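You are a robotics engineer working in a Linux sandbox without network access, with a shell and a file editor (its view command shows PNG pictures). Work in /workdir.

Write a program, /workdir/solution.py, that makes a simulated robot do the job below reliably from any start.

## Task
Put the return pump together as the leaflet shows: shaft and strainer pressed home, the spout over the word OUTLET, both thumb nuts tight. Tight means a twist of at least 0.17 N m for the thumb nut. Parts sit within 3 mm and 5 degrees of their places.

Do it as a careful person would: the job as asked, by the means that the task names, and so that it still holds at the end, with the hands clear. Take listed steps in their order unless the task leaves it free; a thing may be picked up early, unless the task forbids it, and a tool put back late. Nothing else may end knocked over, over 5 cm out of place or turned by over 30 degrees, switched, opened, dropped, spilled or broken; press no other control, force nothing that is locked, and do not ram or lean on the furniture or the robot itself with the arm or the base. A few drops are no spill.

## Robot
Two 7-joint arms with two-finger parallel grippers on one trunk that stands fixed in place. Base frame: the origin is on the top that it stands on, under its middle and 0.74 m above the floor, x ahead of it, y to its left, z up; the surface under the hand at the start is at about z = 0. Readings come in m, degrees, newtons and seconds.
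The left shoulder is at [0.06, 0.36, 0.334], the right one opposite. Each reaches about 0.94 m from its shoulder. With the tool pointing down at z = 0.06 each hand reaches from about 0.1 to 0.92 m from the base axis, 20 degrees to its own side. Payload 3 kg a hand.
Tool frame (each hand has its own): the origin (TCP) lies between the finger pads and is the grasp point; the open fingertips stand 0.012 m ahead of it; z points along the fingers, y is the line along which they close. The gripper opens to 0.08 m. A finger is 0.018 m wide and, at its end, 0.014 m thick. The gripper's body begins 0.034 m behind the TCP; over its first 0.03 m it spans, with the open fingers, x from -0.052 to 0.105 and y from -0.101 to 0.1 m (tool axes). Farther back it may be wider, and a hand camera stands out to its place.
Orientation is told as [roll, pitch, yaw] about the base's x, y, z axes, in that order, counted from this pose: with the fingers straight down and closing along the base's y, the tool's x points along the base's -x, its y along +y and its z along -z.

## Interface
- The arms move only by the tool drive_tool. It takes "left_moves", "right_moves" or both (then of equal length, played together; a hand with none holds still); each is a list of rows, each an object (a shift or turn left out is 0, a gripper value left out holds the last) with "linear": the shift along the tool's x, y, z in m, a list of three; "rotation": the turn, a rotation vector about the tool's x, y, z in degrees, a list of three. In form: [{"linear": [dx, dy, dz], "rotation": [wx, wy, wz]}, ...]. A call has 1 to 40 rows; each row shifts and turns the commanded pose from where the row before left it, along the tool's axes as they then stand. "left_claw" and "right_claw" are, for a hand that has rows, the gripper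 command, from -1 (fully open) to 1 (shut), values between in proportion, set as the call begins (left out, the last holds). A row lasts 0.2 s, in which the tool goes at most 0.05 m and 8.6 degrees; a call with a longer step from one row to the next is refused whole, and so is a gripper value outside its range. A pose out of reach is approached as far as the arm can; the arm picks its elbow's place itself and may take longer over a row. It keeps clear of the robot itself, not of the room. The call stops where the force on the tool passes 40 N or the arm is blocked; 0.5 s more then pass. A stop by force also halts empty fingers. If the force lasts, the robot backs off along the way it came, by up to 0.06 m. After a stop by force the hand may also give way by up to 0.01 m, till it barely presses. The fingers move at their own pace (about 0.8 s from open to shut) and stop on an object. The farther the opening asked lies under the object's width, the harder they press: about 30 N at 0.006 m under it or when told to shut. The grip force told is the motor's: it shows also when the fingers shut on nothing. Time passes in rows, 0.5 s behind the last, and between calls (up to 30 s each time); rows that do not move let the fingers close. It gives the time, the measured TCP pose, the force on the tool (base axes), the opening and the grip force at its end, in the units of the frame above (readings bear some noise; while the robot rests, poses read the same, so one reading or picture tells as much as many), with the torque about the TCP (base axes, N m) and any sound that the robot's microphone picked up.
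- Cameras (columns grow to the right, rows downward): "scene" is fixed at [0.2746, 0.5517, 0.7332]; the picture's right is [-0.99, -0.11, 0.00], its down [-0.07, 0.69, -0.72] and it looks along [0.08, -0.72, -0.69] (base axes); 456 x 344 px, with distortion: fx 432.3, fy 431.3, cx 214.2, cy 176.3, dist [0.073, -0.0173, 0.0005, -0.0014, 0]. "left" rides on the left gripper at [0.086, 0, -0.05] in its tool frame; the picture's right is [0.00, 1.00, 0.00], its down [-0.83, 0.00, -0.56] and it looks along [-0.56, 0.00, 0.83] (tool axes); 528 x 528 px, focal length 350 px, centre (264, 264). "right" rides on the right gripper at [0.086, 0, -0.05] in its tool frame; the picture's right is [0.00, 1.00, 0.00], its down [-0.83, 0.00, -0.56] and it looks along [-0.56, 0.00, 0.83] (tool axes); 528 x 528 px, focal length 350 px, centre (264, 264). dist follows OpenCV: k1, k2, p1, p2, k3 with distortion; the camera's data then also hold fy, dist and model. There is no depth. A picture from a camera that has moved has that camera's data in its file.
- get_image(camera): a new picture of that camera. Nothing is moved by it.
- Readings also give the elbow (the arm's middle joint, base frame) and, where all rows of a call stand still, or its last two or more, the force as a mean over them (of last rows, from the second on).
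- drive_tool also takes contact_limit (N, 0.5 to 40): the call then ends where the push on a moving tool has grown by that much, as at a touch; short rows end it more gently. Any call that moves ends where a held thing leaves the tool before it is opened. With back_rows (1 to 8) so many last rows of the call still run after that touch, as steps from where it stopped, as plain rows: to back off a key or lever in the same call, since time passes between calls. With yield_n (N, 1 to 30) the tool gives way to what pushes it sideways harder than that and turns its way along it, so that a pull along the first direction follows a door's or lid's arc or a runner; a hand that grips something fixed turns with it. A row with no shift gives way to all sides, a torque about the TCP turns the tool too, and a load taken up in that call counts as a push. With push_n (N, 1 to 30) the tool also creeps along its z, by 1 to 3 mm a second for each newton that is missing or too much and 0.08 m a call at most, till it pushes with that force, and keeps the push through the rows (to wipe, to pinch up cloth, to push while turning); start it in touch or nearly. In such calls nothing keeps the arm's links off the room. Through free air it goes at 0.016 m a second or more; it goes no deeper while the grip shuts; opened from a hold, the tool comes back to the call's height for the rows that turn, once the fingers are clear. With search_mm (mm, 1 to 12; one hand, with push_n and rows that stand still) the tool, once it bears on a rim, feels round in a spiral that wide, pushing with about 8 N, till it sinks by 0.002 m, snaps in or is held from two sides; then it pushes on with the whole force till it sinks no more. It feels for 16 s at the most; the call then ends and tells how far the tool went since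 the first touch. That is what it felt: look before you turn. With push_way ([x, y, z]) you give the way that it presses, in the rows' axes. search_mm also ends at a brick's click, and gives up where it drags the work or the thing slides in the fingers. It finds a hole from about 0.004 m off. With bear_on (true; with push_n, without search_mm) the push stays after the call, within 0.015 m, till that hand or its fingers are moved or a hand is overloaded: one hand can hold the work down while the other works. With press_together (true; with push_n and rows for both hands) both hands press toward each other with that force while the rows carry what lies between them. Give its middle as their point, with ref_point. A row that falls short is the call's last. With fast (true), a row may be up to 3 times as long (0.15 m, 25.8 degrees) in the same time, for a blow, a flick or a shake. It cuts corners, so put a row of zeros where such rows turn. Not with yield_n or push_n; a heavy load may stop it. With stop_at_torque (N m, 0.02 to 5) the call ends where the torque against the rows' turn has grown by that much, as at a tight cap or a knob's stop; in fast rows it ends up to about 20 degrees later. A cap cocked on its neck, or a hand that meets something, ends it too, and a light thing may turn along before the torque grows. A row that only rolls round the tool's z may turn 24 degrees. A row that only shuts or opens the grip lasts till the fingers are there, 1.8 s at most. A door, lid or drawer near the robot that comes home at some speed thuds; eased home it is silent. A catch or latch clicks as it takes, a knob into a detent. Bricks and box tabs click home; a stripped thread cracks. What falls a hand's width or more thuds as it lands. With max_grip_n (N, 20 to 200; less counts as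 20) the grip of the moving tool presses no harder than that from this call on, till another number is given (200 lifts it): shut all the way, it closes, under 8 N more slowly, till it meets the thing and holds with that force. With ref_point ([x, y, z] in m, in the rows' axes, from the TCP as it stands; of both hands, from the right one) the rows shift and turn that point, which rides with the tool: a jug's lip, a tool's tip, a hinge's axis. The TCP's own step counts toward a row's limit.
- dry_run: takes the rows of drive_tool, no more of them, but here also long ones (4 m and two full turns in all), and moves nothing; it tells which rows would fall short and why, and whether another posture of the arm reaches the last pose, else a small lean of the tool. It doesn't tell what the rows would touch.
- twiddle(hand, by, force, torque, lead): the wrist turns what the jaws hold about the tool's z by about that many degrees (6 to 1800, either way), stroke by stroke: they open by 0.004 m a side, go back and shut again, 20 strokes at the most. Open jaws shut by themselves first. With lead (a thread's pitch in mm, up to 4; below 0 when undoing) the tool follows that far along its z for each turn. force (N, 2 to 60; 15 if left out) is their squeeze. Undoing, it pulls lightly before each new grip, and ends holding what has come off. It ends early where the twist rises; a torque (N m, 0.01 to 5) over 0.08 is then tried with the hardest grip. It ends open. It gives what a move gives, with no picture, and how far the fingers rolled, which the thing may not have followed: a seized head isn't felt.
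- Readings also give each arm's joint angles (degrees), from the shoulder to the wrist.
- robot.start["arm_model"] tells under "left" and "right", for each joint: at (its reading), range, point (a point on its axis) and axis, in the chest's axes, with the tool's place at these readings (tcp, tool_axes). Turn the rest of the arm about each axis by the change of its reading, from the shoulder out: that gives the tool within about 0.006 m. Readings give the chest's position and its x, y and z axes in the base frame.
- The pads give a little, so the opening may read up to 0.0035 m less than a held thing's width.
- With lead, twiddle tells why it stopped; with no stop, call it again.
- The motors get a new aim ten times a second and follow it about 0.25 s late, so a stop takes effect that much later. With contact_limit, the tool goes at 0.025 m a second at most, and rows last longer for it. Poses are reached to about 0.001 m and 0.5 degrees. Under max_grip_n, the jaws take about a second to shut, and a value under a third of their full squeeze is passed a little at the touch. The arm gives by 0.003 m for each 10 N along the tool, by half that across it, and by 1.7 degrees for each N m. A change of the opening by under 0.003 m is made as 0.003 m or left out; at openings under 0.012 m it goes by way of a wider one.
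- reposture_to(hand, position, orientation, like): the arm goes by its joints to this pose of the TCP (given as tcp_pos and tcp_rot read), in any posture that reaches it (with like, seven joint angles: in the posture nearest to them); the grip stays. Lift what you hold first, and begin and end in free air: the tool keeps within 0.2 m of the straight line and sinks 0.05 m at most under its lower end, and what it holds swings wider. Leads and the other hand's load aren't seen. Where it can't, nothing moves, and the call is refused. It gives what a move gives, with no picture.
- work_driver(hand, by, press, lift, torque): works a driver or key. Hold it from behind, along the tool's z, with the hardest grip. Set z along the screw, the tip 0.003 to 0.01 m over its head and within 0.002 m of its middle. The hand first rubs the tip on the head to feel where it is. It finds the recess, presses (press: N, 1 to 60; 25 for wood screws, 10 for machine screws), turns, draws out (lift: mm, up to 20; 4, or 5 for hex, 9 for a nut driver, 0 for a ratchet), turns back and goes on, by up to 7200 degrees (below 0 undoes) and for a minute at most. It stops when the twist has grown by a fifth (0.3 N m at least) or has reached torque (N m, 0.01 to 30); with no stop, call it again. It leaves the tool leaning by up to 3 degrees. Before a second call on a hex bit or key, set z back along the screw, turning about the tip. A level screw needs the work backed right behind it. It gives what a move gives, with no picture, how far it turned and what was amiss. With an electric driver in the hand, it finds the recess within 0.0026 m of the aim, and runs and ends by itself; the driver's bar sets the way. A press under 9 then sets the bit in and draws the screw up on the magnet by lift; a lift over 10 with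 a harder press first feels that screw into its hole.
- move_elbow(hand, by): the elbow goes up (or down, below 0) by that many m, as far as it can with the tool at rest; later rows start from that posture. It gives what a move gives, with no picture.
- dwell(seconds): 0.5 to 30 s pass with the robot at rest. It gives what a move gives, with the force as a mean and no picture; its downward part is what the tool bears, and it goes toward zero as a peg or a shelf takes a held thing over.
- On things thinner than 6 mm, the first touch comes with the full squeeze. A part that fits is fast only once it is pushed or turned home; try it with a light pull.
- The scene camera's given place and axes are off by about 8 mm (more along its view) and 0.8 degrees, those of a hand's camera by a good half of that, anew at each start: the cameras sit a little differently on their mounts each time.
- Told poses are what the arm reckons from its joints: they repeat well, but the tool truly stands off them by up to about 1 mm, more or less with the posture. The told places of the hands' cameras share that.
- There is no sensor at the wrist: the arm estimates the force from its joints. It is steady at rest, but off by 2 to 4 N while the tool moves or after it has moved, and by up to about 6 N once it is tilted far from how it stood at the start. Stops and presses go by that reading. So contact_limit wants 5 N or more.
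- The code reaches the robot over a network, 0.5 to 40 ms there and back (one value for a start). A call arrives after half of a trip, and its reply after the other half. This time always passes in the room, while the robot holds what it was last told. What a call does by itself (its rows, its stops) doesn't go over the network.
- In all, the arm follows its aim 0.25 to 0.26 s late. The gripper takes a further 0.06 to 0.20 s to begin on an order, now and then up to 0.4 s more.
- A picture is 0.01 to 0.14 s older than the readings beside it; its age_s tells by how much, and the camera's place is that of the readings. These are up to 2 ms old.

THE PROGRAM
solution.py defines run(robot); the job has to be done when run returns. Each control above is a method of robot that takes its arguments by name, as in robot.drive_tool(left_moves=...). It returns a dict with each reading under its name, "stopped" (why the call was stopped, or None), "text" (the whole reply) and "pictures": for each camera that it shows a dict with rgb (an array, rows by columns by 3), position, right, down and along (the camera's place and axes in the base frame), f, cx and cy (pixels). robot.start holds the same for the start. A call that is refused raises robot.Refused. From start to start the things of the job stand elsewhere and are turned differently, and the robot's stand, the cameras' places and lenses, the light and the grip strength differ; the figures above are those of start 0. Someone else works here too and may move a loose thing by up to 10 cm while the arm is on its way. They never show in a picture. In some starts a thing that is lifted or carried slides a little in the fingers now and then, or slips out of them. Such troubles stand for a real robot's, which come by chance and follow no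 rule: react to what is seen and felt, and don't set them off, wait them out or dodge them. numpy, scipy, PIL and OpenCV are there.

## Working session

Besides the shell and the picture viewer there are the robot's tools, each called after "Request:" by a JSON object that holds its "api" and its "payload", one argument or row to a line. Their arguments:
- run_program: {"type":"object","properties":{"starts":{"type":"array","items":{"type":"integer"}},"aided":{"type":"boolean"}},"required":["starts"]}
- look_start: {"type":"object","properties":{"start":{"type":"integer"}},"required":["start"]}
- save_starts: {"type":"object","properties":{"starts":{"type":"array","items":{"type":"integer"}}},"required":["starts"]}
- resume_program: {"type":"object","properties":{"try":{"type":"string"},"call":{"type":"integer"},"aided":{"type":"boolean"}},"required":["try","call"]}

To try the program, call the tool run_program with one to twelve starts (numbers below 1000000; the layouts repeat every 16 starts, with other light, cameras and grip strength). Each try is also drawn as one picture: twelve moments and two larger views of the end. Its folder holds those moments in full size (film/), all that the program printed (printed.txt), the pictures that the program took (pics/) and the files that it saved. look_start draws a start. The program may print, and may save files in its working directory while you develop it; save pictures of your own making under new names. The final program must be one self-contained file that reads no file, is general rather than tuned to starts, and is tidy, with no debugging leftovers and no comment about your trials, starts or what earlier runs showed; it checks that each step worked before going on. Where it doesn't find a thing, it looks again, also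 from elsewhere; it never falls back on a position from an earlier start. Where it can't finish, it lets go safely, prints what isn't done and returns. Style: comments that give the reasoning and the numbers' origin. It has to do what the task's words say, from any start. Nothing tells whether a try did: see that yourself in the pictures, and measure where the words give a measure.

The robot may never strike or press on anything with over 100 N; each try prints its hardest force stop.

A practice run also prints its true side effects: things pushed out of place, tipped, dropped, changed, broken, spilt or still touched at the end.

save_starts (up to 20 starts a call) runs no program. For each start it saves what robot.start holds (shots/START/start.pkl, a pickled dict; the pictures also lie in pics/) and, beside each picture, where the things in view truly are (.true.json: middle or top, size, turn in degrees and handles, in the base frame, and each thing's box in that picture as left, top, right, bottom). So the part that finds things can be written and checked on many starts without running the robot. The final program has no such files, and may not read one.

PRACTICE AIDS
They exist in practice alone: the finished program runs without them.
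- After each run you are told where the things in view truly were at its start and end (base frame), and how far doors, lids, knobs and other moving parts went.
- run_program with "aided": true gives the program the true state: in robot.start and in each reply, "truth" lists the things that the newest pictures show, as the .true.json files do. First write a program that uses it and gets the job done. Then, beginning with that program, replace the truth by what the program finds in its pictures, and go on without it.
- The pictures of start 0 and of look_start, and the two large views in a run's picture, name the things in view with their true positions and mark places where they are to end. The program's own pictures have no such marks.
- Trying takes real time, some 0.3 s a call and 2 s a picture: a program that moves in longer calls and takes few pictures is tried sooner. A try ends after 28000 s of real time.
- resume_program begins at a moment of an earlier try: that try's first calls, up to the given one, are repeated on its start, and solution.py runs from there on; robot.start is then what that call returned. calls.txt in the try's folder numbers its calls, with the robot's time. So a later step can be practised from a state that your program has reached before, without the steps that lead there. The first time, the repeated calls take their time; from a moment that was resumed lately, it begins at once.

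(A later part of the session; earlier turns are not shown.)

```bash
cd /workdir; cat src/f_parts.py src/g_plan.py
```

```text
# ------------------------------------------------------------------ the things of the job
# Sizes are in mm, measured in close pictures from several sides. A part's z axis points up once it
# is fitted, and its origin is the middle of its lower end. The word OUTLET is on the body's -y side.
DECK, COLLAR_TOP, STUD_TOP, STUD_X = 83.5, 90.0, 101.5, 46.0
BODY = Shape(Block(WOOD, (175.5, 123.2), 0, 10.4), Block(BLACK, (107.2, 77.1), 10.4, DECK),
             Block(BLACK, (114.4, 77.1), 10.4, 80.3), Block(BLACK, (107.2, 82.5), 10.4, 80.3),
             Cylinder(BLACK, 47.1, 80, COLLAR_TOP),
             *[Cylinder(WHITE, 5.9, 80, STUD_TOP, (side * STUD_X, 0, 0)) for side in (1, -1)],
             marks=[(47.1, (0, 0, COLLAR_TOP)), (41.2, (0, 0, COLLAR_TOP)), (27, (0, 0, DECK))])
# The board that the shaft stands on, in a socket, and the ring lies on, across two rails.
HOLDER = Shape(Block(WOOD, (169.4, 79.4), 0, 9.9), Cylinder(WOOD, 20, 9, 28.5, (-57.7, 0, 0)),
               *[Block(WOOD, (75, 5), 9, 18.9, (35, side * 15, 0)) for side in (1, -1)])
SHAFT_ON_HOLDER, RING_ON_HOLDER = pose((-0.0577, 0, 0.0099)), pose((0.035, 0, 0.0189))
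# The leaflet is an A3 sheet that leans back on a prop; its front is on the -y side.
LEAFLET = Shape(Block(PAPER, (420, 1), 0, 298, (0, -96, 0), turn(EX, -27.5)))
LEAFLET_CORNERS = np.array([(x, y, z) for x in (-0.21, 0.21) for y, z in ((-0.097, 0), (0.045, 0.267), (0.1, 0))])

SHAFT = Shape(Cylinder(WHITE, 6, 0, 82))
SHAFT_END = Shape(Cylinder(WHITE, 6, 81.5, 82))  # lit from above, a standing shaft is bright only here
IMPELLER = Shape(Cylinder(BLACK, 25.2, 0, 43.6), Cylinder(WHITE, 37.6, 43.6, 46), Cylinder(WHITE, 38, 60.6, 62),
                 Cylinder(WHITE, 12.5, 46, 65), marks=[(22, (0, 0, 62)), (6.7, (0, 0, 65))])
RING = Shape(Torus(ORANGE, 52.2, 4.25, 2.1))
COVER = Shape(Cylinder(BLUE, 57.5, 0, 22), Cylinder(BLUE, 55, 20, 23.3), Cylinder(BLUE, 28.8, 20, 40),
              Cylinder(BLUE, 26.6, 20, 41.7), Block(BLUE, (113.5, 19.7), 0.2, 4.7),
              Cylinder(BLUE, 18, 20, 60.8, (0, 0, 10.8), turn(EX, 90)),
              marks=[(7.3, (STUD_X, 0, 4.7)), (7.3, (-STUD_X, 0, 4.7)), (21.7, (0, 0, 41.7))])
NUT = Shape(Cylinder(WHITE, 14, 0, 24), Cylinder(WHITE, 25.6, 23.2, 34.1), Cylinder(WHITE, 20, 25, 36.3),
            ends=[Cylinder(SHADED, 14, -0.05, 0), Cylinder(BLACK, 7.1, -0.1, 0),
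                  Cylinder(SHADED, 25.6, 23.15, 23.2), Cylinder(SHADED, 20, 36.3, 36.35)])
STRAINER = Shape(Cylinder(BLACK, 35.5, 0, 43.4))


def hull(shape, where):
    return [Convex.around(where @ solid.frame, solid.corners) for solid in shape.solids]


class Thing:
    """Something to be found on the bench.

    patch: the tone that gives it away, where on its axis that is, and how thick and long it looks (mm).
    rests: the ways it can rest, each as its axis's angle from the vertical and the level under it (mm).
    """

    def __init__(self, name, shape, patch, rests=((0, 0),), is_round=False):
        self.name, self.shape, self.rests, self.is_round = name, shape, rests, is_round
        self.tone, (self.patch_at, self.thickness, self.extent) = patch[0], np.array(patch[1:]) * MM
        self.where = self.last_seen = None

    @property
    def middle(self):
        return apply(self.where, self.shape.middle)

    @property
    def corners(self):
        return apply(self.where, self.shape.corners)

    def resting(self, xy, yaw, lean=0, level=0):
        """Its pose with the patch over a point and its axis leaning towards a yaw."""
        axes = turn(EZ, yaw) @ turn(EY, lean)
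        return pose(np.r_[xy - axes[:2, 2] * self.patch_at, level * MM - (self.shape.corners @ axes[2]).min()], axes)


class Part(Thing):
    """A part of the pump.

    grip: how far up its axis the fingers take it, and how wide it is there (mm).
    levels: the height of its lower end where it first meets the pump, is plainly in, is let go, and ends (mm).
    """

    def __init__(self, name, shape, patch, rests, grip, levels, x=0.0):
        super().__init__(name, shape, patch, rests, is_round=shape is not COVER)
        self.grip_at, self.width = np.array(grip) * MM
        self.meets, self.entered, self.released, self.seated = np.array(levels) * MM
        self.x, self.hull = x * MM, Convex.around(pose(), shape.corners)
        self.snaps = shape in (SHAFT, STRAINER)
        self.placed = False

    def seat(self, level):
        """Its pose in the body's frame, with its lower end at a level."""
        return pose((self.x, 0, level))

    def seats(self, body):
        """The poses in which it may be let go; a round part fits in any turn."""
        return [body @ self.seat(self.released) @ pose(axes=turn(EZ, spin))
                for spin in range(0, 360 if self.is_round else 1, 30)]


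def pump_parts():
    """The parts in the leaflet's order. A nut lies level on its head's rim, or sags onto its shank."""
    nut = NUT, (WHITE, 24, 26, 30), ((90, 0), (77, 0), (180, 0), (0, 0)), (30, 25), (STUD_TOP, 100.3, 99, 92.9)
    return [Part("shaft", SHAFT, (WHITE, 41, 6, 82), ((90, 0), (90, 10), (0, 0)), (78, 6), (43.5, 39, 29.5, 29.5)),
            Part("impeller", IMPELLER, (WHITE, 58, 38, 38), ((0, 0), (82, 0)), (62, 38), (111.5, 108.5, 43, 43)),
            Part("seal ring", RING, (ORANGE, 2, 5, 57), ((0, 19), (0, 0)), (2.1, 4.5), (113, 113, 113, 83.9)),
            Part("cover", COVER, (BLUE, 20, 58, 58), ((0, 0),), (38, 28.8), (STUD_TOP, 91, 88, 88)),
            Part("first thumb nut", *nut, x=-STUD_X), Part("second thumb nut", *nut, x=STUD_X),
            Part("strainer", STRAINER, (BLACK, 21.7, 36, 40), ((90, 0), (0, 0)), (32, 35.5), (129.7, 125, 116, 116))]


def end_for_end(shape, where):
    """The pose of a plain cylinder that looks the same, with its ends exchanged."""
    return where @ pose(2 * shape.middle, turn(EX, 180))


def slots_last(where, views):
    """The strainer's pose with the smooth sleeve at its origin and the slotted half beyond."""
    poses, stripes = (where, end_for_end(STRAINER, where)), np.zeros(2)
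    for view, (k, candidate) in itertools.product(views, enumerate(poses)):
        eye = apply(inverse(candidate), view.eye[:3, 3]) - STRAINER.middle
        arc = turn(EZ, heading(eye) + np.arange(-40, 41, 5)) @ EX * STRAINER.solids[0].radius
        pixels = view.project(apply(candidate, arc[:, None] + np.arange(32, 39)[:, None] * EZ * MM))
        if view.sample(view.free(), pixels).min() > 0:
            shade = view.sample(view.log, pixels).mean((1, 2))
            stripes[k] += np.abs(np.diff(shade, 2)).mean() * length(eye[:2]) / length(eye) ** 3
    return poses[stripes.argmax()]


def level_axes(where):
    """Upright axes whose x points the way that a pose leans."""
    return turn(EZ, heading(where[:3, 2] if abs(where[2, 2]) < 0.9 else where[:3, 0]))


def clearest(views, masks, point, count):
    """The nearest of the views that show a point, and their masks."""
    shown = [(view, mask) for view, mask in zip(views, masks) if view.sample(mask, view.project(point[None])) > 0]
    shown.sort(key=lambda pair: length(pair[0].eye[:3, 3] - point))
    return [view for view, _ in shown[:count]], [mask for _, mask in shown[:count]]


def rated_fit(shape, where, views, spread, blockers=(), axes=np.eye(3)):
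    """Fit a shape from a good guess; gives its pose and how plainly it shows there, up to 1."""
    reach = np.clip(max(spread[:3]) / max(view.pixel_size(where[:3, 3]) for view in views), 4, 12)
    where, support = fit(shape, where, views, spread, blockers, (reach, reach * 0.7, 4, 3, 2), axes)
    masks = [view.free(blockers, length(where[:3, 3] - view.eye[:3, 3])) for view in views]
    contrast, shown = match(shape, where, views, masks, np.zeros((1, 3)))
    return where, np.sqrt(max(contrast[0], 0) * support * min(1, shown[0] / 0.6))


def settle(thing, where, views, blockers, slack=4 * MM):
    """The same for a thing at rest, which keeps its height and can only turn in some ways."""
    lying = abs(where[2, 2]) < 0.9
    spread = [slack, slack, 0.5 * MM, 0, 3 * lying, 8 if lying or not thing.is_round else 0]
    return rated_fit(thing.shape, where, views, spread, blockers, level_axes(where))


def search(thing, views, low, high, blockers, taken=()):
    """The poses within a rectangle at which a thing shows in some views, the plainest first."""
    masks = [view.free(blockers) for view in views]
    found, places = [], {}
    for lean, level in thing.rests:
        sample = thing.resting(np.zeros(2), 0, lean, level)
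        height = round(apply(sample, EZ * thing.patch_at)[2], 2)
        if height not in places:
            places[height] = spots(views, masks, low, high, thing.tone, height, thing.thickness, thing.extent)
        for xy in [xy for xy in places[height] if all(length(xy - place[:2]) > 0.018 for place in taken)][:6]:
            point = np.r_[xy, height]
            near, _ = clearest(views, masks, point, 3)
            if not near:
                continue
            # Guesses are tried on pixels so large that the thing only just shows.
            pixel = max(1.4 * MM, min(thing.thickness / 4, thing.extent / 22))
            small = [view.coarse(int(np.clip(pixel / view.pixel_size(point) + 0.3, 1, 8))) for view in near]
            radius = length(apply(sample, thing.shape.corners)[:, :2]).max()
            turns = 1 if thing.is_round and lean % 180 == 0 else int(2 * np.pi * radius / (4 * pixel))
            guesses = [thing.resting(xy, yaw, lean, level) for yaw in np.arange(turns) * 360 / turns]
            small_masks = [view.free(blockers, length(point - view.eye[:3, 3])) for view in small]
            where = best_match(thing.shape, guesses, small, small_masks, thing.extent / 4, 1.2 * pixel)
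            found.append(settle(thing, where, near, blockers, 3 * pixel))
    return sorted(found, key=lambda pair: -pair[1])


# ------------------------------------------------------------------ choosing a hand and a grip
STAND_OFF = 0.06  # from this far before a grip, the hand's camera has the part in the middle of its picture
TIPS = np.array([[0.009, 0, 0.012], [-0.009, 0, 0.012]])  # the corners of the fingertips
# Costs of a plan: up to EASY no joint, obstacle or lean is near its limit; beyond HOPELESS it is not tried.
EASY, HOPELESS = 6.0, 16.0


def grip(height, tilt=0.0, spin=0.0):
    """A tool pose in a part's frame: the TCP on its axis, the fingers leaning about their closing line."""
    return pose(EZ * height, turn(EZ, spin) @ POINTING_DOWN @ turn(EY, tilt))


def grips(part, where):
    """The grips that centre a part at rest between the pads."""
    lying = abs(where[2, 2]) < 0.9
    choices = [grip(part.grip_at, tilt, spin) for tilt in range(-180, 180, 15)
               for spin in range(0, 360, 180 if lying else 30)]
    floor = MM if lying else apply(where, EZ * part.grip_at)[2] - 0.012
    if part.shape is RING:
        # Squeezed from outside the ring gives way, so it is pinched by its wall, 5 mm from the fingertips;
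        # deeper where they lean, for the pads' corners are round. Leaning outwards, the inner finger clears the rails.
        choices = [pose(held[:3, 1] * side * RING.solids[0].radius) @ held @ pose(axes=turn(EX, side * roll))
                   @ pose((0, 0, -0.007)) for held in choices for side in (1, -1) for roll in (0, 15)]
        floor = max(floor + 0.004, 0.3 * MM)
    return [plan for held in choices if angle_between((where @ held)[:3, 2], -EZ) < (62 if lying else 47)
            for plan in with_either_hand(part, where, where @ held, floor, part.width)]


def rough_grips(part, where):
    """Grips from any side, which serve to get a small part out of a corner; it may twist as they close."""
    if abs(where[2, 2]) > 0.9 or part.shape.middle[2] > 0.025:
        return []
    found = []
    for spin in range(0, 360, 15):
        axes = level_axes(where) @ turn(EZ, spin) @ POINTING_DOWN
        spans = apply(where, part.shape.corners) @ axes
        middle = axes @ (spans.min(0) + spans.max(0)) / 2
        # Beyond these leans the camera, or the gripper's back, meets the bench.
        for tilt, floor, aside in itertools.product((-50, -25, 0, 25, 50), (MM, middle[2] - 5 * MM), (0, 0.01, -0.01)):
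            cost = 1 + 3 * abs(np.sin(np.radians(2 * spin))) + (floor > MM) + 200 * abs(aside)
            found += with_either_hand(part, where, pose(middle + axes[:, 1] * aside, axes @ turn(EY, tilt)), floor,
                                      np.ptp(spans[:, 1]) + 2 * abs(aside), cost)
    return found


def with_either_hand(part, where, tool, floor, width, cost=0.0):
    """Plans that begin with this grip, raised until the fingertips clear a floor."""
    held = inverse(where) @ shifted(tool, EZ * max(0, floor - apply(tool, TIPS)[:, 2].min()))
    if part.hull.distance(apply(held, HAND_SKIN)).min() < 4 * MM:
        return []
    return [Plan(cost + lean_cost(tool, abs(where[2, 2]) < 0.9), hand, held, width) for hand in HANDS]


def lean_cost(tool, lying):
    """A part that lies has to be turned upright, so leaning by 45 degrees at both ends is normal for it."""
    return (angle_between(tool[:3, 2], -EZ) / (60 if lying else 45)) ** 2


def lifted(tool, part, held, level):
    """The tool pose raised until the part in it, and the fingers, are at least at this level."""
    lowest = min(apply(tool @ inverse(held), part.shape.corners)[:, 2].min(), tool[2, 3] - 0.02)
    return shifted(tool, EZ * max(0.0, level - lowest))


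class Plan:
    """One hand takes a part where it has a certain width, and brings it to a target pose."""

    def __init__(self, cost, hand=None, held=None, width=0.0):
        self.cost, self.hand, self.width = cost, hand, width
        self.target, self.is_relay, self.troubles = None, False, 0
        self.held = held  # the tool's pose in the part's frame
        # Wide enough for some millimetres of error; inside the ring there is less room.
        self.opening = min(OPEN, width + (0.012 if width < 0.005 else 0.018))


class Planner(Mover):
    def __init__(self, robot):
        super().__init__(robot)
        self.setbacks = []  # (hand, tool pose) of grips and seats that did not work out
        self.costs = {}  # of the ways weighed for the present choice

    def way_to_grip(self, tool):
        """Free air, stand-off and grip."""
        stand_off = tool @ pose((0, 0, -STAND_OFF))
        return [shifted(stand_off, EZ * max(0.03, TRAVEL_FLOOR + 0.05 - stand_off[2, 3])), stand_off, tool]

    def way_to_target(self, part, held, target):
        """Free air and target."""
        tool = target @ held
        level = max([TRAVEL_FLOOR] + [piece.top + 0.028 for piece in self.pieces([part.name])
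                                      if piece.distance(target[:3, 3] * (1, 1, 0) + EZ * (piece.top - MM)) < 0.05])
        return [lifted(tool, part, held, level), tool]

    def way_cost(self, hand, part, way, opening):
        key = hand, len(way), opening, (way[-1].round(3) + 0.0).tobytes()
        if key not in self.costs:
            room = min(self.hand_room(tool, opening, [part.name]) for tool in way[-2:] + [shifted(way[-1], EZ * 0.04)])
            misses = [apart(tool, way[-1]) for who, tool in self.setbacks if who == hand]
            self.costs[key] = np.inf if room < 1.5 * MM else (
                self.best_posture(hand, way, start=READY)[0] + 2 * shortfall(room, 0.012)
                + 2 * sum(distance < 0.03 and angle < 25 for distance, angle in misses))
        return self.costs[key]

    def plan_target(self, part, taken, targets, best):
        """A better plan than the best so far, with this grip and one of some target poses, or else that one."""
        for target in targets:
            tool = target @ taken.held
            cost = taken.cost + lean_cost(tool, abs(taken.held[2, 2]) < 0.8)
            if cost + 0.4 < best.cost and angle_between(tool[:3, 2], -EZ) < 65:
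                way = self.way_to_target(part, taken.held, target)
                cost += self.way_cost(taken.hand, part, way, taken.width + 0.008)
                if cost < best.cost:
                    best = copy.copy(taken)
                    best.cost, best.target = cost, target
        return best

    def plan(self, part, where, options, targets, worst):
        """The cheapest of some grips with one of some target poses, if one costs less than the worst."""
        best = Plan(worst)
        for taken in sorted(map(copy.copy, options), key=lambda plan: plan.cost):
            downward = any(angle_between((target @ taken.held)[:3, 2], -EZ) < 65 for target in targets)
            if downward and taken.cost + 1.0 < best.cost:
                taken.cost += self.way_cost(taken.hand, part, self.way_to_grip(where @ taken.held), taken.opening)
                best = self.plan_target(part, taken, targets, best)
        return best if best.hand else None

    def free_places(self, part, near, count):
        """Places on the bench, well inside its edges and reach, with room all round; the nearest first."""
        points = grid((0.2, -0.33), (0.44, 0.33), 0.03).reshape(-1, 3) + EZ * 0.009
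        room = np.min([piece.distance(points) for piece in self.pieces([part.name]) + TRUNK], 0)
        cost = length(points - near) + 3 * np.clip(0.11 - room, 0, None)
        places = []
        for point in points[room > 0.05][cost[room > 0.05].argsort()]:
            if all(length(point[:2] - place) > 0.1 for place in places):
                places.append(point[:2])
        return places[:count]

    def choose(self, part, seats):
        """Straight to its seat if that goes well; else first to where the part can be taken better."""
        self.costs, options = {}, grips(part, part.where)
        best = self.plan(part, part.where, options, seats, HOPELESS)
        if best and best.cost < EASY:
            return best
        # Setting a part down needs no precision, so an awkward grip counts for less there.
        worst = best.cost - 2.5 if best else HOPELESS
        options += rough_grips(part, part.where)
        for place in self.free_places(part, part.middle, 3):
            for yaw in range(0, 360, 45):
                rest = part.resting(place, yaw, part.rests[0][0])
                onward = self.plan(part, rest, grips(part, rest), seats, min(worst, EASY))
                relay = onward and self.plan(part, part.where, options, [rest], min(HOPELESS, (worst - onward.cost) * 3))
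                if relay:
                    best, worst, relay.is_relay = relay, onward.cost + relay.cost / 3, True
            if worst < EASY - 1:
                break
        return best
```

```bash
cd /workdir; cat src/h_look.py src/i_carry.py
```

```text
# ------------------------------------------------------------------ finding everything
# What of the robot itself could be taken for a part: the trunk, and the plates under the arms.
ROBOT_BLOCKERS = [box_skin(low, high, 1) for low, high in (
    ((-0.065, -0.052, 0), (0.045, 0.052, 0.08)), ((-0.135, -0.035, 0.07), (0.075, 0.035, 0.115)),
    ((-0.14, -0.022, 0.1), (0.01, 0.022, 0.5)),
    ((-0.1, 0.26, 0), (0.085, 0.46, 0.02)), ((-0.1, -0.46, 0), (0.085, -0.26, 0.02)))]
SPHERE = unit(np.array([n for n in itertools.product((-1, 0, 1), repeat=3) if any(n)], float))
BENCH = (-0.05, -0.75), (0.7, 0.75)  # as far as the hands can work
# Views of the left hand that cover its half of the bench from 0.5 m: place, azimuths and elevation.
ANY_AZIMUTH = range(0, 360, 30)
SURVEY = [((0.2, 0.62), ANY_AZIMUTH, 90), ((0.32, 0.38), ANY_AZIMUTH, 90), ((0.5, 0.15), (-30, 0, 30), 62),
          ((0.34, 0.1), ANY_AZIMUTH, 90), ((0.14, -0.12), (180,), 75)]
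# True things score 0.7 to 1 in settle(); other things of their colour mostly stay under this.
PLAIN = 0.55


class Watcher(Planner):
    """Knows where the things are, and looks again where they no longer are."""

    def __init__(self, robot):
        super().__init__(robot)
        self.mounts = {hand: Mount() for hand in HANDS}
        self.body = Thing("pump body", BODY, (BLACK, 70, 80, 90))
        self.holder = Thing("holder", HOLDER, (WOOD, 10, 80, 100))
        self.parts = pump_parts()
        self.shaft, self.impeller, self.ring, self.cover, *self.nuts, self.strainer = self.parts
        self.leaflet = None
        # Until the leaflet is found, it may stand anywhere ahead.
        self.obstacles["leaflet"] = [Convex.box(pose(), (0.3, -0.6, 0), (0.8, 0.6, 0.27))]

    def picture(self, hand):
        picture = self.call("get_image", camera=hand)["pictures"][hand]
        limbs = [apply(self.tool(other(hand)), points)
                 for points in HAND_BOXES + np.split(finger_skin(self.gap(other(hand))), 2)]
        for arm, shown in ((hand, BALL_LINK <= 3), (other(hand), ~BALL_IS_HAND)):
            centres = self.arms[arm].balls(self.joints(arm))[0]
            limbs += [centre + 1.05 * radius * SPHERE for centre, radius in zip(centres[shown], BALL_RADIUS[shown])]
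        return View(picture, self.mounts[hand], self.tool(hand), self.gap(hand), limbs)

    def look(self, target, distance, directions, hands=HANDS):
        """A picture of a point from the handiest of some (azimuth, elevation) directions; None if there is none."""
        options = []
        for hand, (azimuth, elevation) in itertools.product(hands, directions):
            tool = viewpoint(target, distance, azimuth, elevation)
            if self.hand_room(tool, OPEN) > 0.02:
                options.append((*self.best_posture(hand, [tool]), hand, tool))
        roomy = (option for option in sorted(options, key=lambda option: option[0]) if option[0] < 6
                 and self.arm_room(option[2], option[1], True, self.parked(other(option[2]), option[3][:3, 3])) > 0.02)
        for _, joints, hand, tool in itertools.islice(roomy, 3):
            try:
                self.make_way(hand, tool[:3, 3])
                self.travel(hand, joints)
            except Trouble:
                continue
            self.fingers(hand, OPEN)
            return self.picture(hand)
        return None

    def note(self, thing, where):
        thing.where = where
        self.obstacles.pop(thing.name, None)
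        if where is not None:
            self.obstacles[thing.name], thing.last_seen = hull(thing.shape, where), thing.middle

    def blockers(self, *but):
        """Corner points of everything else that is known, which may hide a thing or be taken for it."""
        known = [thing.corners for thing in [self.body, self.holder] + self.parts
                 if thing.where is not None and thing not in but]
        return known + ROBOT_BLOCKERS + ([] if self.leaflet is None else [apply(self.leaflet, LEAFLET_CORNERS)])

    # -- the first look round

    def survey(self, turned=0):
        views = []
        for hand, side in zip(HANDS, (1, -1)):
            for (x, y), azimuths, elevation in SURVEY:
                target = np.r_[turn(EZ, turned)[:2, :2] @ (0.04, 0) + (x - 0.04, side * y), 0]
                views.append(self.look(target, 0.52, [(azimuth, elevation) for azimuth in azimuths], [hand]))
        return [view for view in views if view]

    def find_leaflet(self, views):
        """It is large, so coarse pictures do; it faces the robot, give or take 45 degrees."""
        views = [view.coarse(4) for view in views]
        guesses = [pose((0.56, 0, 0), turn(EZ, yaw)) for yaw in range(-135, -44, 5)]
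        where = best_match(LEAFLET, guesses, views, [view.free() for view in views], (0.18, 0.42), 0.012)
        where, support = fit(LEAFLET, where, views, [0.02, 0.02, MM, 0, 0, 5], reaches=(4, 3, 2))
        if support > 0.5:
            self.leaflet = where
            # Widened by the 10 mm that this fit may be off.
            corners = LEAFLET_CORNERS + np.sign(LEAFLET_CORNERS) * 0.01
            self.obstacles["leaflet"] = [Convex.around(where, corners, [(0, -0.267, 0.142), (0, 0.267, 0.055)])]

    def find_body(self, views):
        """The body, and each camera's mount from how the body looks in its different views."""
        found = search(self.body, [view.coarse(3) for view in views], *BENCH, self.blockers(self.body))
        if not found or found[0][1] < 0.35:
            raise Trouble("the pump body was not found")
        self.note(self.body, found[0][0])
        for hand in HANDS:
            own = [view for view in views if view.mount is self.mounts[hand]]
            self.calibrate(hand, own, (9, 7, 5, 4, 3, 2))
            # Views from all round separate the camera's offset from the body's place.
            for side in (45, 135, 225, 315):
                view = self.look(apply(self.body.where, EZ * 0.07), 0.21,
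                                 itertools.product((side - 30, side, side + 30), (55, 70)), [hand])
                own += [view] if view else []
                views += [view] if view else []
            self.calibrate(hand, own, (9, 7, 5, 4, 3, 2, 2))
            self.mounts[hand].known = True
        where, support = fit(BODY, self.body.where, views, [2 * MM] * 3 + [0, 0, 1], self.blockers(self.body))
        if support < 0.5:
            raise Trouble("the pictures of the pump body do not agree")
        self.note(self.body, self.outlet_side(where, views))

    def calibrate(self, hand, views, reaches):
        where, _ = fit(BODY, self.body.where, views, [5 * MM, 5 * MM, 1 * MM, 0, 0, 2], self.blockers(self.body),
                       reaches, mount=self.mounts[hand])
        self.note(self.body, where)

    def outlet_side(self, where, views):
        """Turn the body's frame so that the white lettering on its black deck is on the -y side."""
        word = grid((-0.014, -0.0375), (0.014, -0.0325), 0.5 * MM).reshape(-1, 3) + EZ * DECK * MM
        frames = where, where @ pose(axes=turn(EZ, 180))
        mottled = np.zeros(2)
        for view in views:
            pixels = view.project(np.array([apply(frame, word) for frame in frames]))
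            if view.sample(view.free(), pixels).min() > 0:
                mottled += view.sample(view.log, pixels).mean(2).std(1)
        if mottled.max() < 2 * mottled.min() or mottled.max() == 0:
            raise Trouble("the word OUTLET was not found")
        return frames[mottled.argmax()]

    def look_round(self):
        for hand in HANDS:
            self.glide(hand, shifted(self.tool(hand), EZ * max(0, 0.42 - self.tool(hand)[2, 3])))
        views = self.survey()
        self.find_leaflet(views)
        self.find_body(views)
        # Plain colours first: what is known is masked, and cannot be taken for the white nuts.
        for part in [self.shaft, self.ring, self.cover, self.impeller, self.strainer] + self.nuts:
            self.spot(part, views, *BENCH)

    # -- loose parts

    def spot_holder(self, views, low, high):
        """The board alone looks much the same from both ends; the shaft and the ring tell them apart."""
        blockers = self.blockers(self.holder, self.shaft, self.ring)
        found = search(self.holder, views, np.array(low) - 0.06, np.array(high) + 0.06, blockers)
        if not found or found[0][1] < PLAIN:
            return
        ends = [found[0][0] @ pose(axes=turn(EZ, yaw)) for yaw in (0, 180)]
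        if self.holder.where is not None and self.shaft.placed:
            return self.note(self.holder, min(ends, key=lambda end: apart(end, self.holder.where)[1]))
        laden = joined((HOLDER, pose()), (SHAFT_END, SHAFT_ON_HOLDER), (RING, RING_ON_HOLDER))
        fits = [rated_fit(laden, end, views, [2 * MM, 2 * MM, 0.3 * MM, 0, 0, 2], blockers) for end in ends]
        self.note(self.holder, max(fits, key=lambda pair: pair[1])[0])

    def refit(self, part, where, views):
        """A part's pose and score from a good guess. The shaft may stand in its holder's socket."""
        blockers = self.blockers(part, *([self.holder, self.ring] if part in (self.shaft, self.ring) else []))
        if part is self.shaft and where[2, 2] > 0.9 and self.holder.where is not None:
            shape = SHAFT.among(HOLDER, inverse(where) @ self.holder.where, by_tone=False)
            return rated_fit(shape, where, views, [2 * MM, 2 * MM, 0.3 * MM, 0, 0, 0], blockers)
        return settle(part, where, views, blockers)

    def spot(self, part, views, low, high):
        """Search a rectangle of the bench for a part, and note where it is; False if it does not show."""
        found, beside = [], [part]
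        if part in (self.shaft, self.ring):
            beside += [self.holder, self.ring]
            self.spot_holder(views, low, high)
            if self.holder.where is not None:
                place = SHAFT_ON_HOLDER if part is self.shaft else RING_ON_HOLDER
                found = [self.refit(part, self.holder.where @ place, views)]
        if not found or found[0][1] < PLAIN:
            found = search(part, views, low, high, self.blockers(*beside))
        if not found or found[0][1] < PLAIN:
            return False
        where = found[0][0]
        if part is self.ring and self.holder.where is not None:
            where[:3, :3] = self.holder.where[:3, :3]  # so that some grips fit between the rails
        if part is self.strainer:
            where = slots_last(where, views)
        self.note(part, where)
        return True

    def find(self, part):
        """Look for a part: from above and from the sides of where it last was, then all over the bench."""
        self.note(part, None)
        views, near = [], part.last_seen
        if near is not None:
            for distance, azimuths, elevations in ((0.38, ANY_AZIMUTH, (90, 75)), (0.3, range(0, 180, 30), (70, 55)),
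                                                   (0.3, range(180, 360, 30), (70, 55))):
                view = self.look(np.r_[near[:2], 0], distance, itertools.product(azimuths, elevations))
                views += [view] if view else []
                if view and (self.spot_on_seat(part, views) or self.spot(part, views, near[:2] - 0.25, near[:2] + 0.25)):
                    return
        if not self.spot(part, self.survey(turned=self.random.uniform(0, 360)), *BENCH):
            raise Trouble(f"the {part.name} was not found")

    def still_there(self, part, view):
        """Refine a part's pose from close by; if it has been moved, search round there and say False."""
        where, score = self.refit(part, part.where, [view])
        shift, twist = apart(where, part.where)
        # Right where it is expected, less is needed to believe in it.
        if score > (0.35 if shift < 3 * MM else PLAIN) and shift < 8 * MM and twist < 15:
            self.note(part, where)
            return True
        if not self.spot(part, [view], part.middle[:2] - 0.13, part.middle[:2] + 0.13):
            self.note(part, None)
        return False

    def neighbours_moved(self, part, view):
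        """Other parts near this one may have been moved too, and the hand is to keep clear of them."""
        moved = False
        for neighbour in self.parts:
            if neighbour is part or neighbour.placed or neighbour.where is None:
                continue
            middle = neighbour.middle
            shown = view.sample(view.free(self.blockers(neighbour, self.holder)), view.project(neighbour.corners))
            if shown.min() > 0 and self.refit(neighbour, neighbour.where, [view])[1] < 0.35:
                self.spot(neighbour, [view], middle[:2] - 0.12, middle[:2] + 0.12)
                moved |= length(neighbour.middle - middle) > 8 * MM
        return moved

    # -- the pump as it grows

    def assembly(self, *but):
        """The body with the parts that are on it, in the body's frame."""
        return joined((BODY, pose()), *[(part.shape, inverse(self.body.where) @ part.where)
                                        for part in self.parts if part.placed and part not in but])

    def in_sight(self, point, azimuth, elevation):
        """Whether the pump leaves a point in sight for a camera that looks this way."""
        eye = point - 0.2 * turn(EZ, azimuth) @ turn(EY, elevation) @ EX
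        eye, point = apply(inverse(self.body.where), [eye, point])
        return self.assembly().first_hit(eye, point[None])[0][0] > 0.195

    def seen_body(self, views, blockers=(), but=()):
        """The body's pose as these pictures have it, with the arm's own error in this posture taken out."""
        where, _ = fit(self.assembly(*but), self.body.where, views, [1.2 * MM, 1.2 * MM, 0.6 * MM, 0, 0, 0.4],
                       [], (5, 4, 3, 2, 2), masks=[view.free(blockers) for view in views])
        return where

    def seen_on_pump(self, part, views, guess, spread):
        """Fit a part that is on the pump, from a guess in the body's frame; gives its pose there, and its score."""
        body = self.seen_body(views, [apply(self.body.where @ guess, part.shape.corners)] * (part is not self.ring),
                              [part])
        shapes = [part.shape.among(self.assembly(part), inverse(guess), by_tone) for by_tone in (True, False)]
        where, score = max((rated_fit(shape, body @ guess, views, spread) for shape in shapes), key=lambda pair: pair[1])
        return inverse(body) @ where, score

    def spot_on_seat(self, part, views):
        """A part that has left the fingers over the pump may stand on its seat, at any level."""
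        masks, levels = [view.free() for view in views], np.arange(part.seated, part.meets + MM, MM)
        scores = [match(part.shape.among(self.assembly(part), inverse(part.seat(level)), by_tone=False),
                        self.body.where @ part.seat(level), views, masks, np.zeros((1, 3)))[0][0] for level in levels]
        guess = part.seat(levels[np.argmax(scores)])
        where, score = self.seen_on_pump(part, views, guess, [MM, MM, MM, 2, 2, 2 * (not part.is_round)])
        if score > PLAIN and length(where[:2, 3] - guess[:2, 3]) < 2 * MM and angle_between(where[:3, 2], EZ) < 5:
            self.note(part, self.body.where @ part.seat(where[2, 3]))
        return part.where is not None

    def is_started(self, part):
        """Whether a part stands on its seat's axis, low enough to be held there."""
        where = None if part.where is None else inverse(self.body.where) @ part.where
        return where is not None and length(where[:2, 3] - (part.x, 0)) < 2 * MM and where[2, 3] < part.meets + MM


# ------------------------------------------------------------------ taking, carrying and putting down
TOUCH = 7.0  # N; the force reading itself wanders by up to 4 N while the tool moves


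class Carrier(Watcher):
    def __init__(self, robot):
        super().__init__(robot)
        self.carried = None  # the plan of the part that is in a hand

    def holds(self, part, plan):
        """The pads give by up to 3.5 mm; a part taken askew may also have twisted to a narrower side."""
        return (0.35 if plan.is_relay else 0.7) * part.width < self.gap(plan.hand) < plan.width + 4 * MM

    def reach(self, part):
        """Bring a hand to just before a grip, and give its plan; None if things are not where they were thought."""
        plan = self.choose(part, part.seats(self.body.where))
        if plan is None:
            self.note(part, None)
            raise Trouble("no grip on it is in reach")
        hand = plan.hand
        self.go(hand, self.way_to_grip(part.where @ plan.held))
        self.fingers(hand, OPEN)
        view = self.picture(hand)
        if not self.still_there(part, view) or self.neighbours_moved(part, view):
            return None
        way = self.way_to_grip(part.where @ plan.held)
        if not self.in_reach(hand, *way):
            self.setbacks.append((hand, way[-1]))
            return None
        self.glide(hand, *way[:2], opening=plan.opening)
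        if self.still_there(part, self.picture(hand)):
            return plan
        self.withdraw(hand)
        return None

    def take(self, part, plan):
        hand, tool = plan.hand, part.where @ plan.held
        self.line(hand, self.way_to_grip(tool)[1], tool, step=3 * MM, contact_limit=TOUCH + 3)
        if apart(self.tool(hand), tool)[0] < 3 * MM:
            self.fingers(hand, 0)
        if not self.holds(part, plan) or self.gap(hand) > plan.opening - 3 * MM:
            self.setbacks.append((hand, tool))
            self.fingers(hand, plan.opening)
            raise Trouble("the fingers did not get hold of it")
        self.carried, self.load[hand] = plan, apply(inverse(plan.held), part.shape.corners[::3])
        self.note(part, None)
        # First straight up, out of the shaft's socket.
        self.glide(hand, shifted(tool, EZ * (0.025 if part is self.shaft else 0.01)), step=4 * MM)
        self.withdraw(hand)

    def withdraw(self, hand, skip=(), rise=0.0):
        """Into free air: straight up if there is room for that, else back along the fingers first."""
        start, ways = self.commanded(hand), []
        for corner in (start, start @ pose((0, 0, -STAND_OFF))):
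            lowest = apply(corner, np.vstack([finger_skin(OPEN), HAND_SKIN, self.load[hand]]))[:, 2].min()
            ways.append([corner, shifted(corner, EZ * max(TRAVEL_FLOOR - lowest, start[2, 3] + rise - corner[2, 3], 0))])
        rooms = [min(self.hand_room(between(a, b, share), self.gap(hand), skip)
                     for a, b in ((start, way[0]), way) for share in (0.4, 0.7, 1)) for way in ways]
        if rooms[0] < 2 * MM and rooms[1] > rooms[0] + MM:
            ways = ways[1:]
        if apart(start, ways[0][-1])[0] > MM:
            shorter = [[way[0], between(*way, 0.6)] for way in ways]
            way = next((way for way in ways + shorter if self.in_reach(hand, *way)), ways[0])
            self.glide(hand, *way, step=0.012)

    def carry(self, part, plan):
        """To free air above the plan's target."""
        way = self.way_to_target(part, plan.held, plan.target)
        self.go(plan.hand, way)
        if not self.in_reach(plan.hand, *way):
            self.setbacks.append((plan.hand, way[-1]))
            raise Trouble("the arm cannot bring it down there")
        self.glide(plan.hand, way[0])
        if not self.holds(part, plan):
            raise Trouble("it has left the fingers")

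    def let_go(self, part, plan):
        """Take the load off the arm first, or it would spring on as the fingers open."""
        hand = plan.hand
        self.line(hand, self.tool(hand), step=MM)
        self.fingers(hand, max(self.gap(hand) + 0.011, 0.0125) if part is not self.ring else 0.0125)
        self.carried, self.load[hand] = None, NO_LOAD
        self.note(part, self.tool(hand) @ inverse(plan.held))
        self.withdraw(hand, [part.name], rise=STAND_OFF)

    def set_down(self, part, plan):
        self.carry(part, plan)
        tool = plan.target @ plan.held
        # It may have slid down in the fingers, so the last 20 mm are felt for.
        self.glide(plan.hand, shifted(tool, EZ * 0.02), step=0.012)
        self.line(plan.hand, shifted(tool, -EZ * MM), step=1.5 * MM, contact_limit=TOUCH)
        self.let_go(part, plan)
        self.note(part, plan.target)
        self.still_there(part, self.picture(plan.hand))

    def replan(self, part, targets, worst):
        """Find the part in the hand the best of some targets; False if none costs less than the worst."""
        self.costs, self.carried.cost = {}, 0.0
        best = self.plan_target(part, self.carried, targets, Plan(worst))
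        self.carried = best if best.hand else self.carried
        return best.hand is not None

    def put_aside(self, part):
        """Lay the part in the hand on a free place."""
        places = self.free_places(part, self.tool(self.carried.hand)[:3, 3], 4)
        for lean, _ in part.rests:
            if self.replan(part, [part.resting(place, yaw, lean) for place in places for yaw in range(0, 360, 30)], HOPELESS):
                return self.set_down(part, self.carried)
        raise Trouble("there is no place to put it down")

    def recover(self, part):
        """After trouble both hands go up into free air; a part that is still held gets a new target."""
        plan = self.carried
        if plan and not self.holds(part, plan):
            part.last_seen = self.tool(plan.hand)[:3, 3]
            self.carried, self.load[plan.hand] = None, NO_LOAD
        for hand in HANDS:
            self.withdraw(hand, [part.name])
        if self.carried:
            plan.troubles += 1
            seats = part.seats(self.body.where)
            if plan.is_relay or plan.troubles > 2 or not self.replan(part, seats, HOPELESS):
                self.put_aside(part)
```

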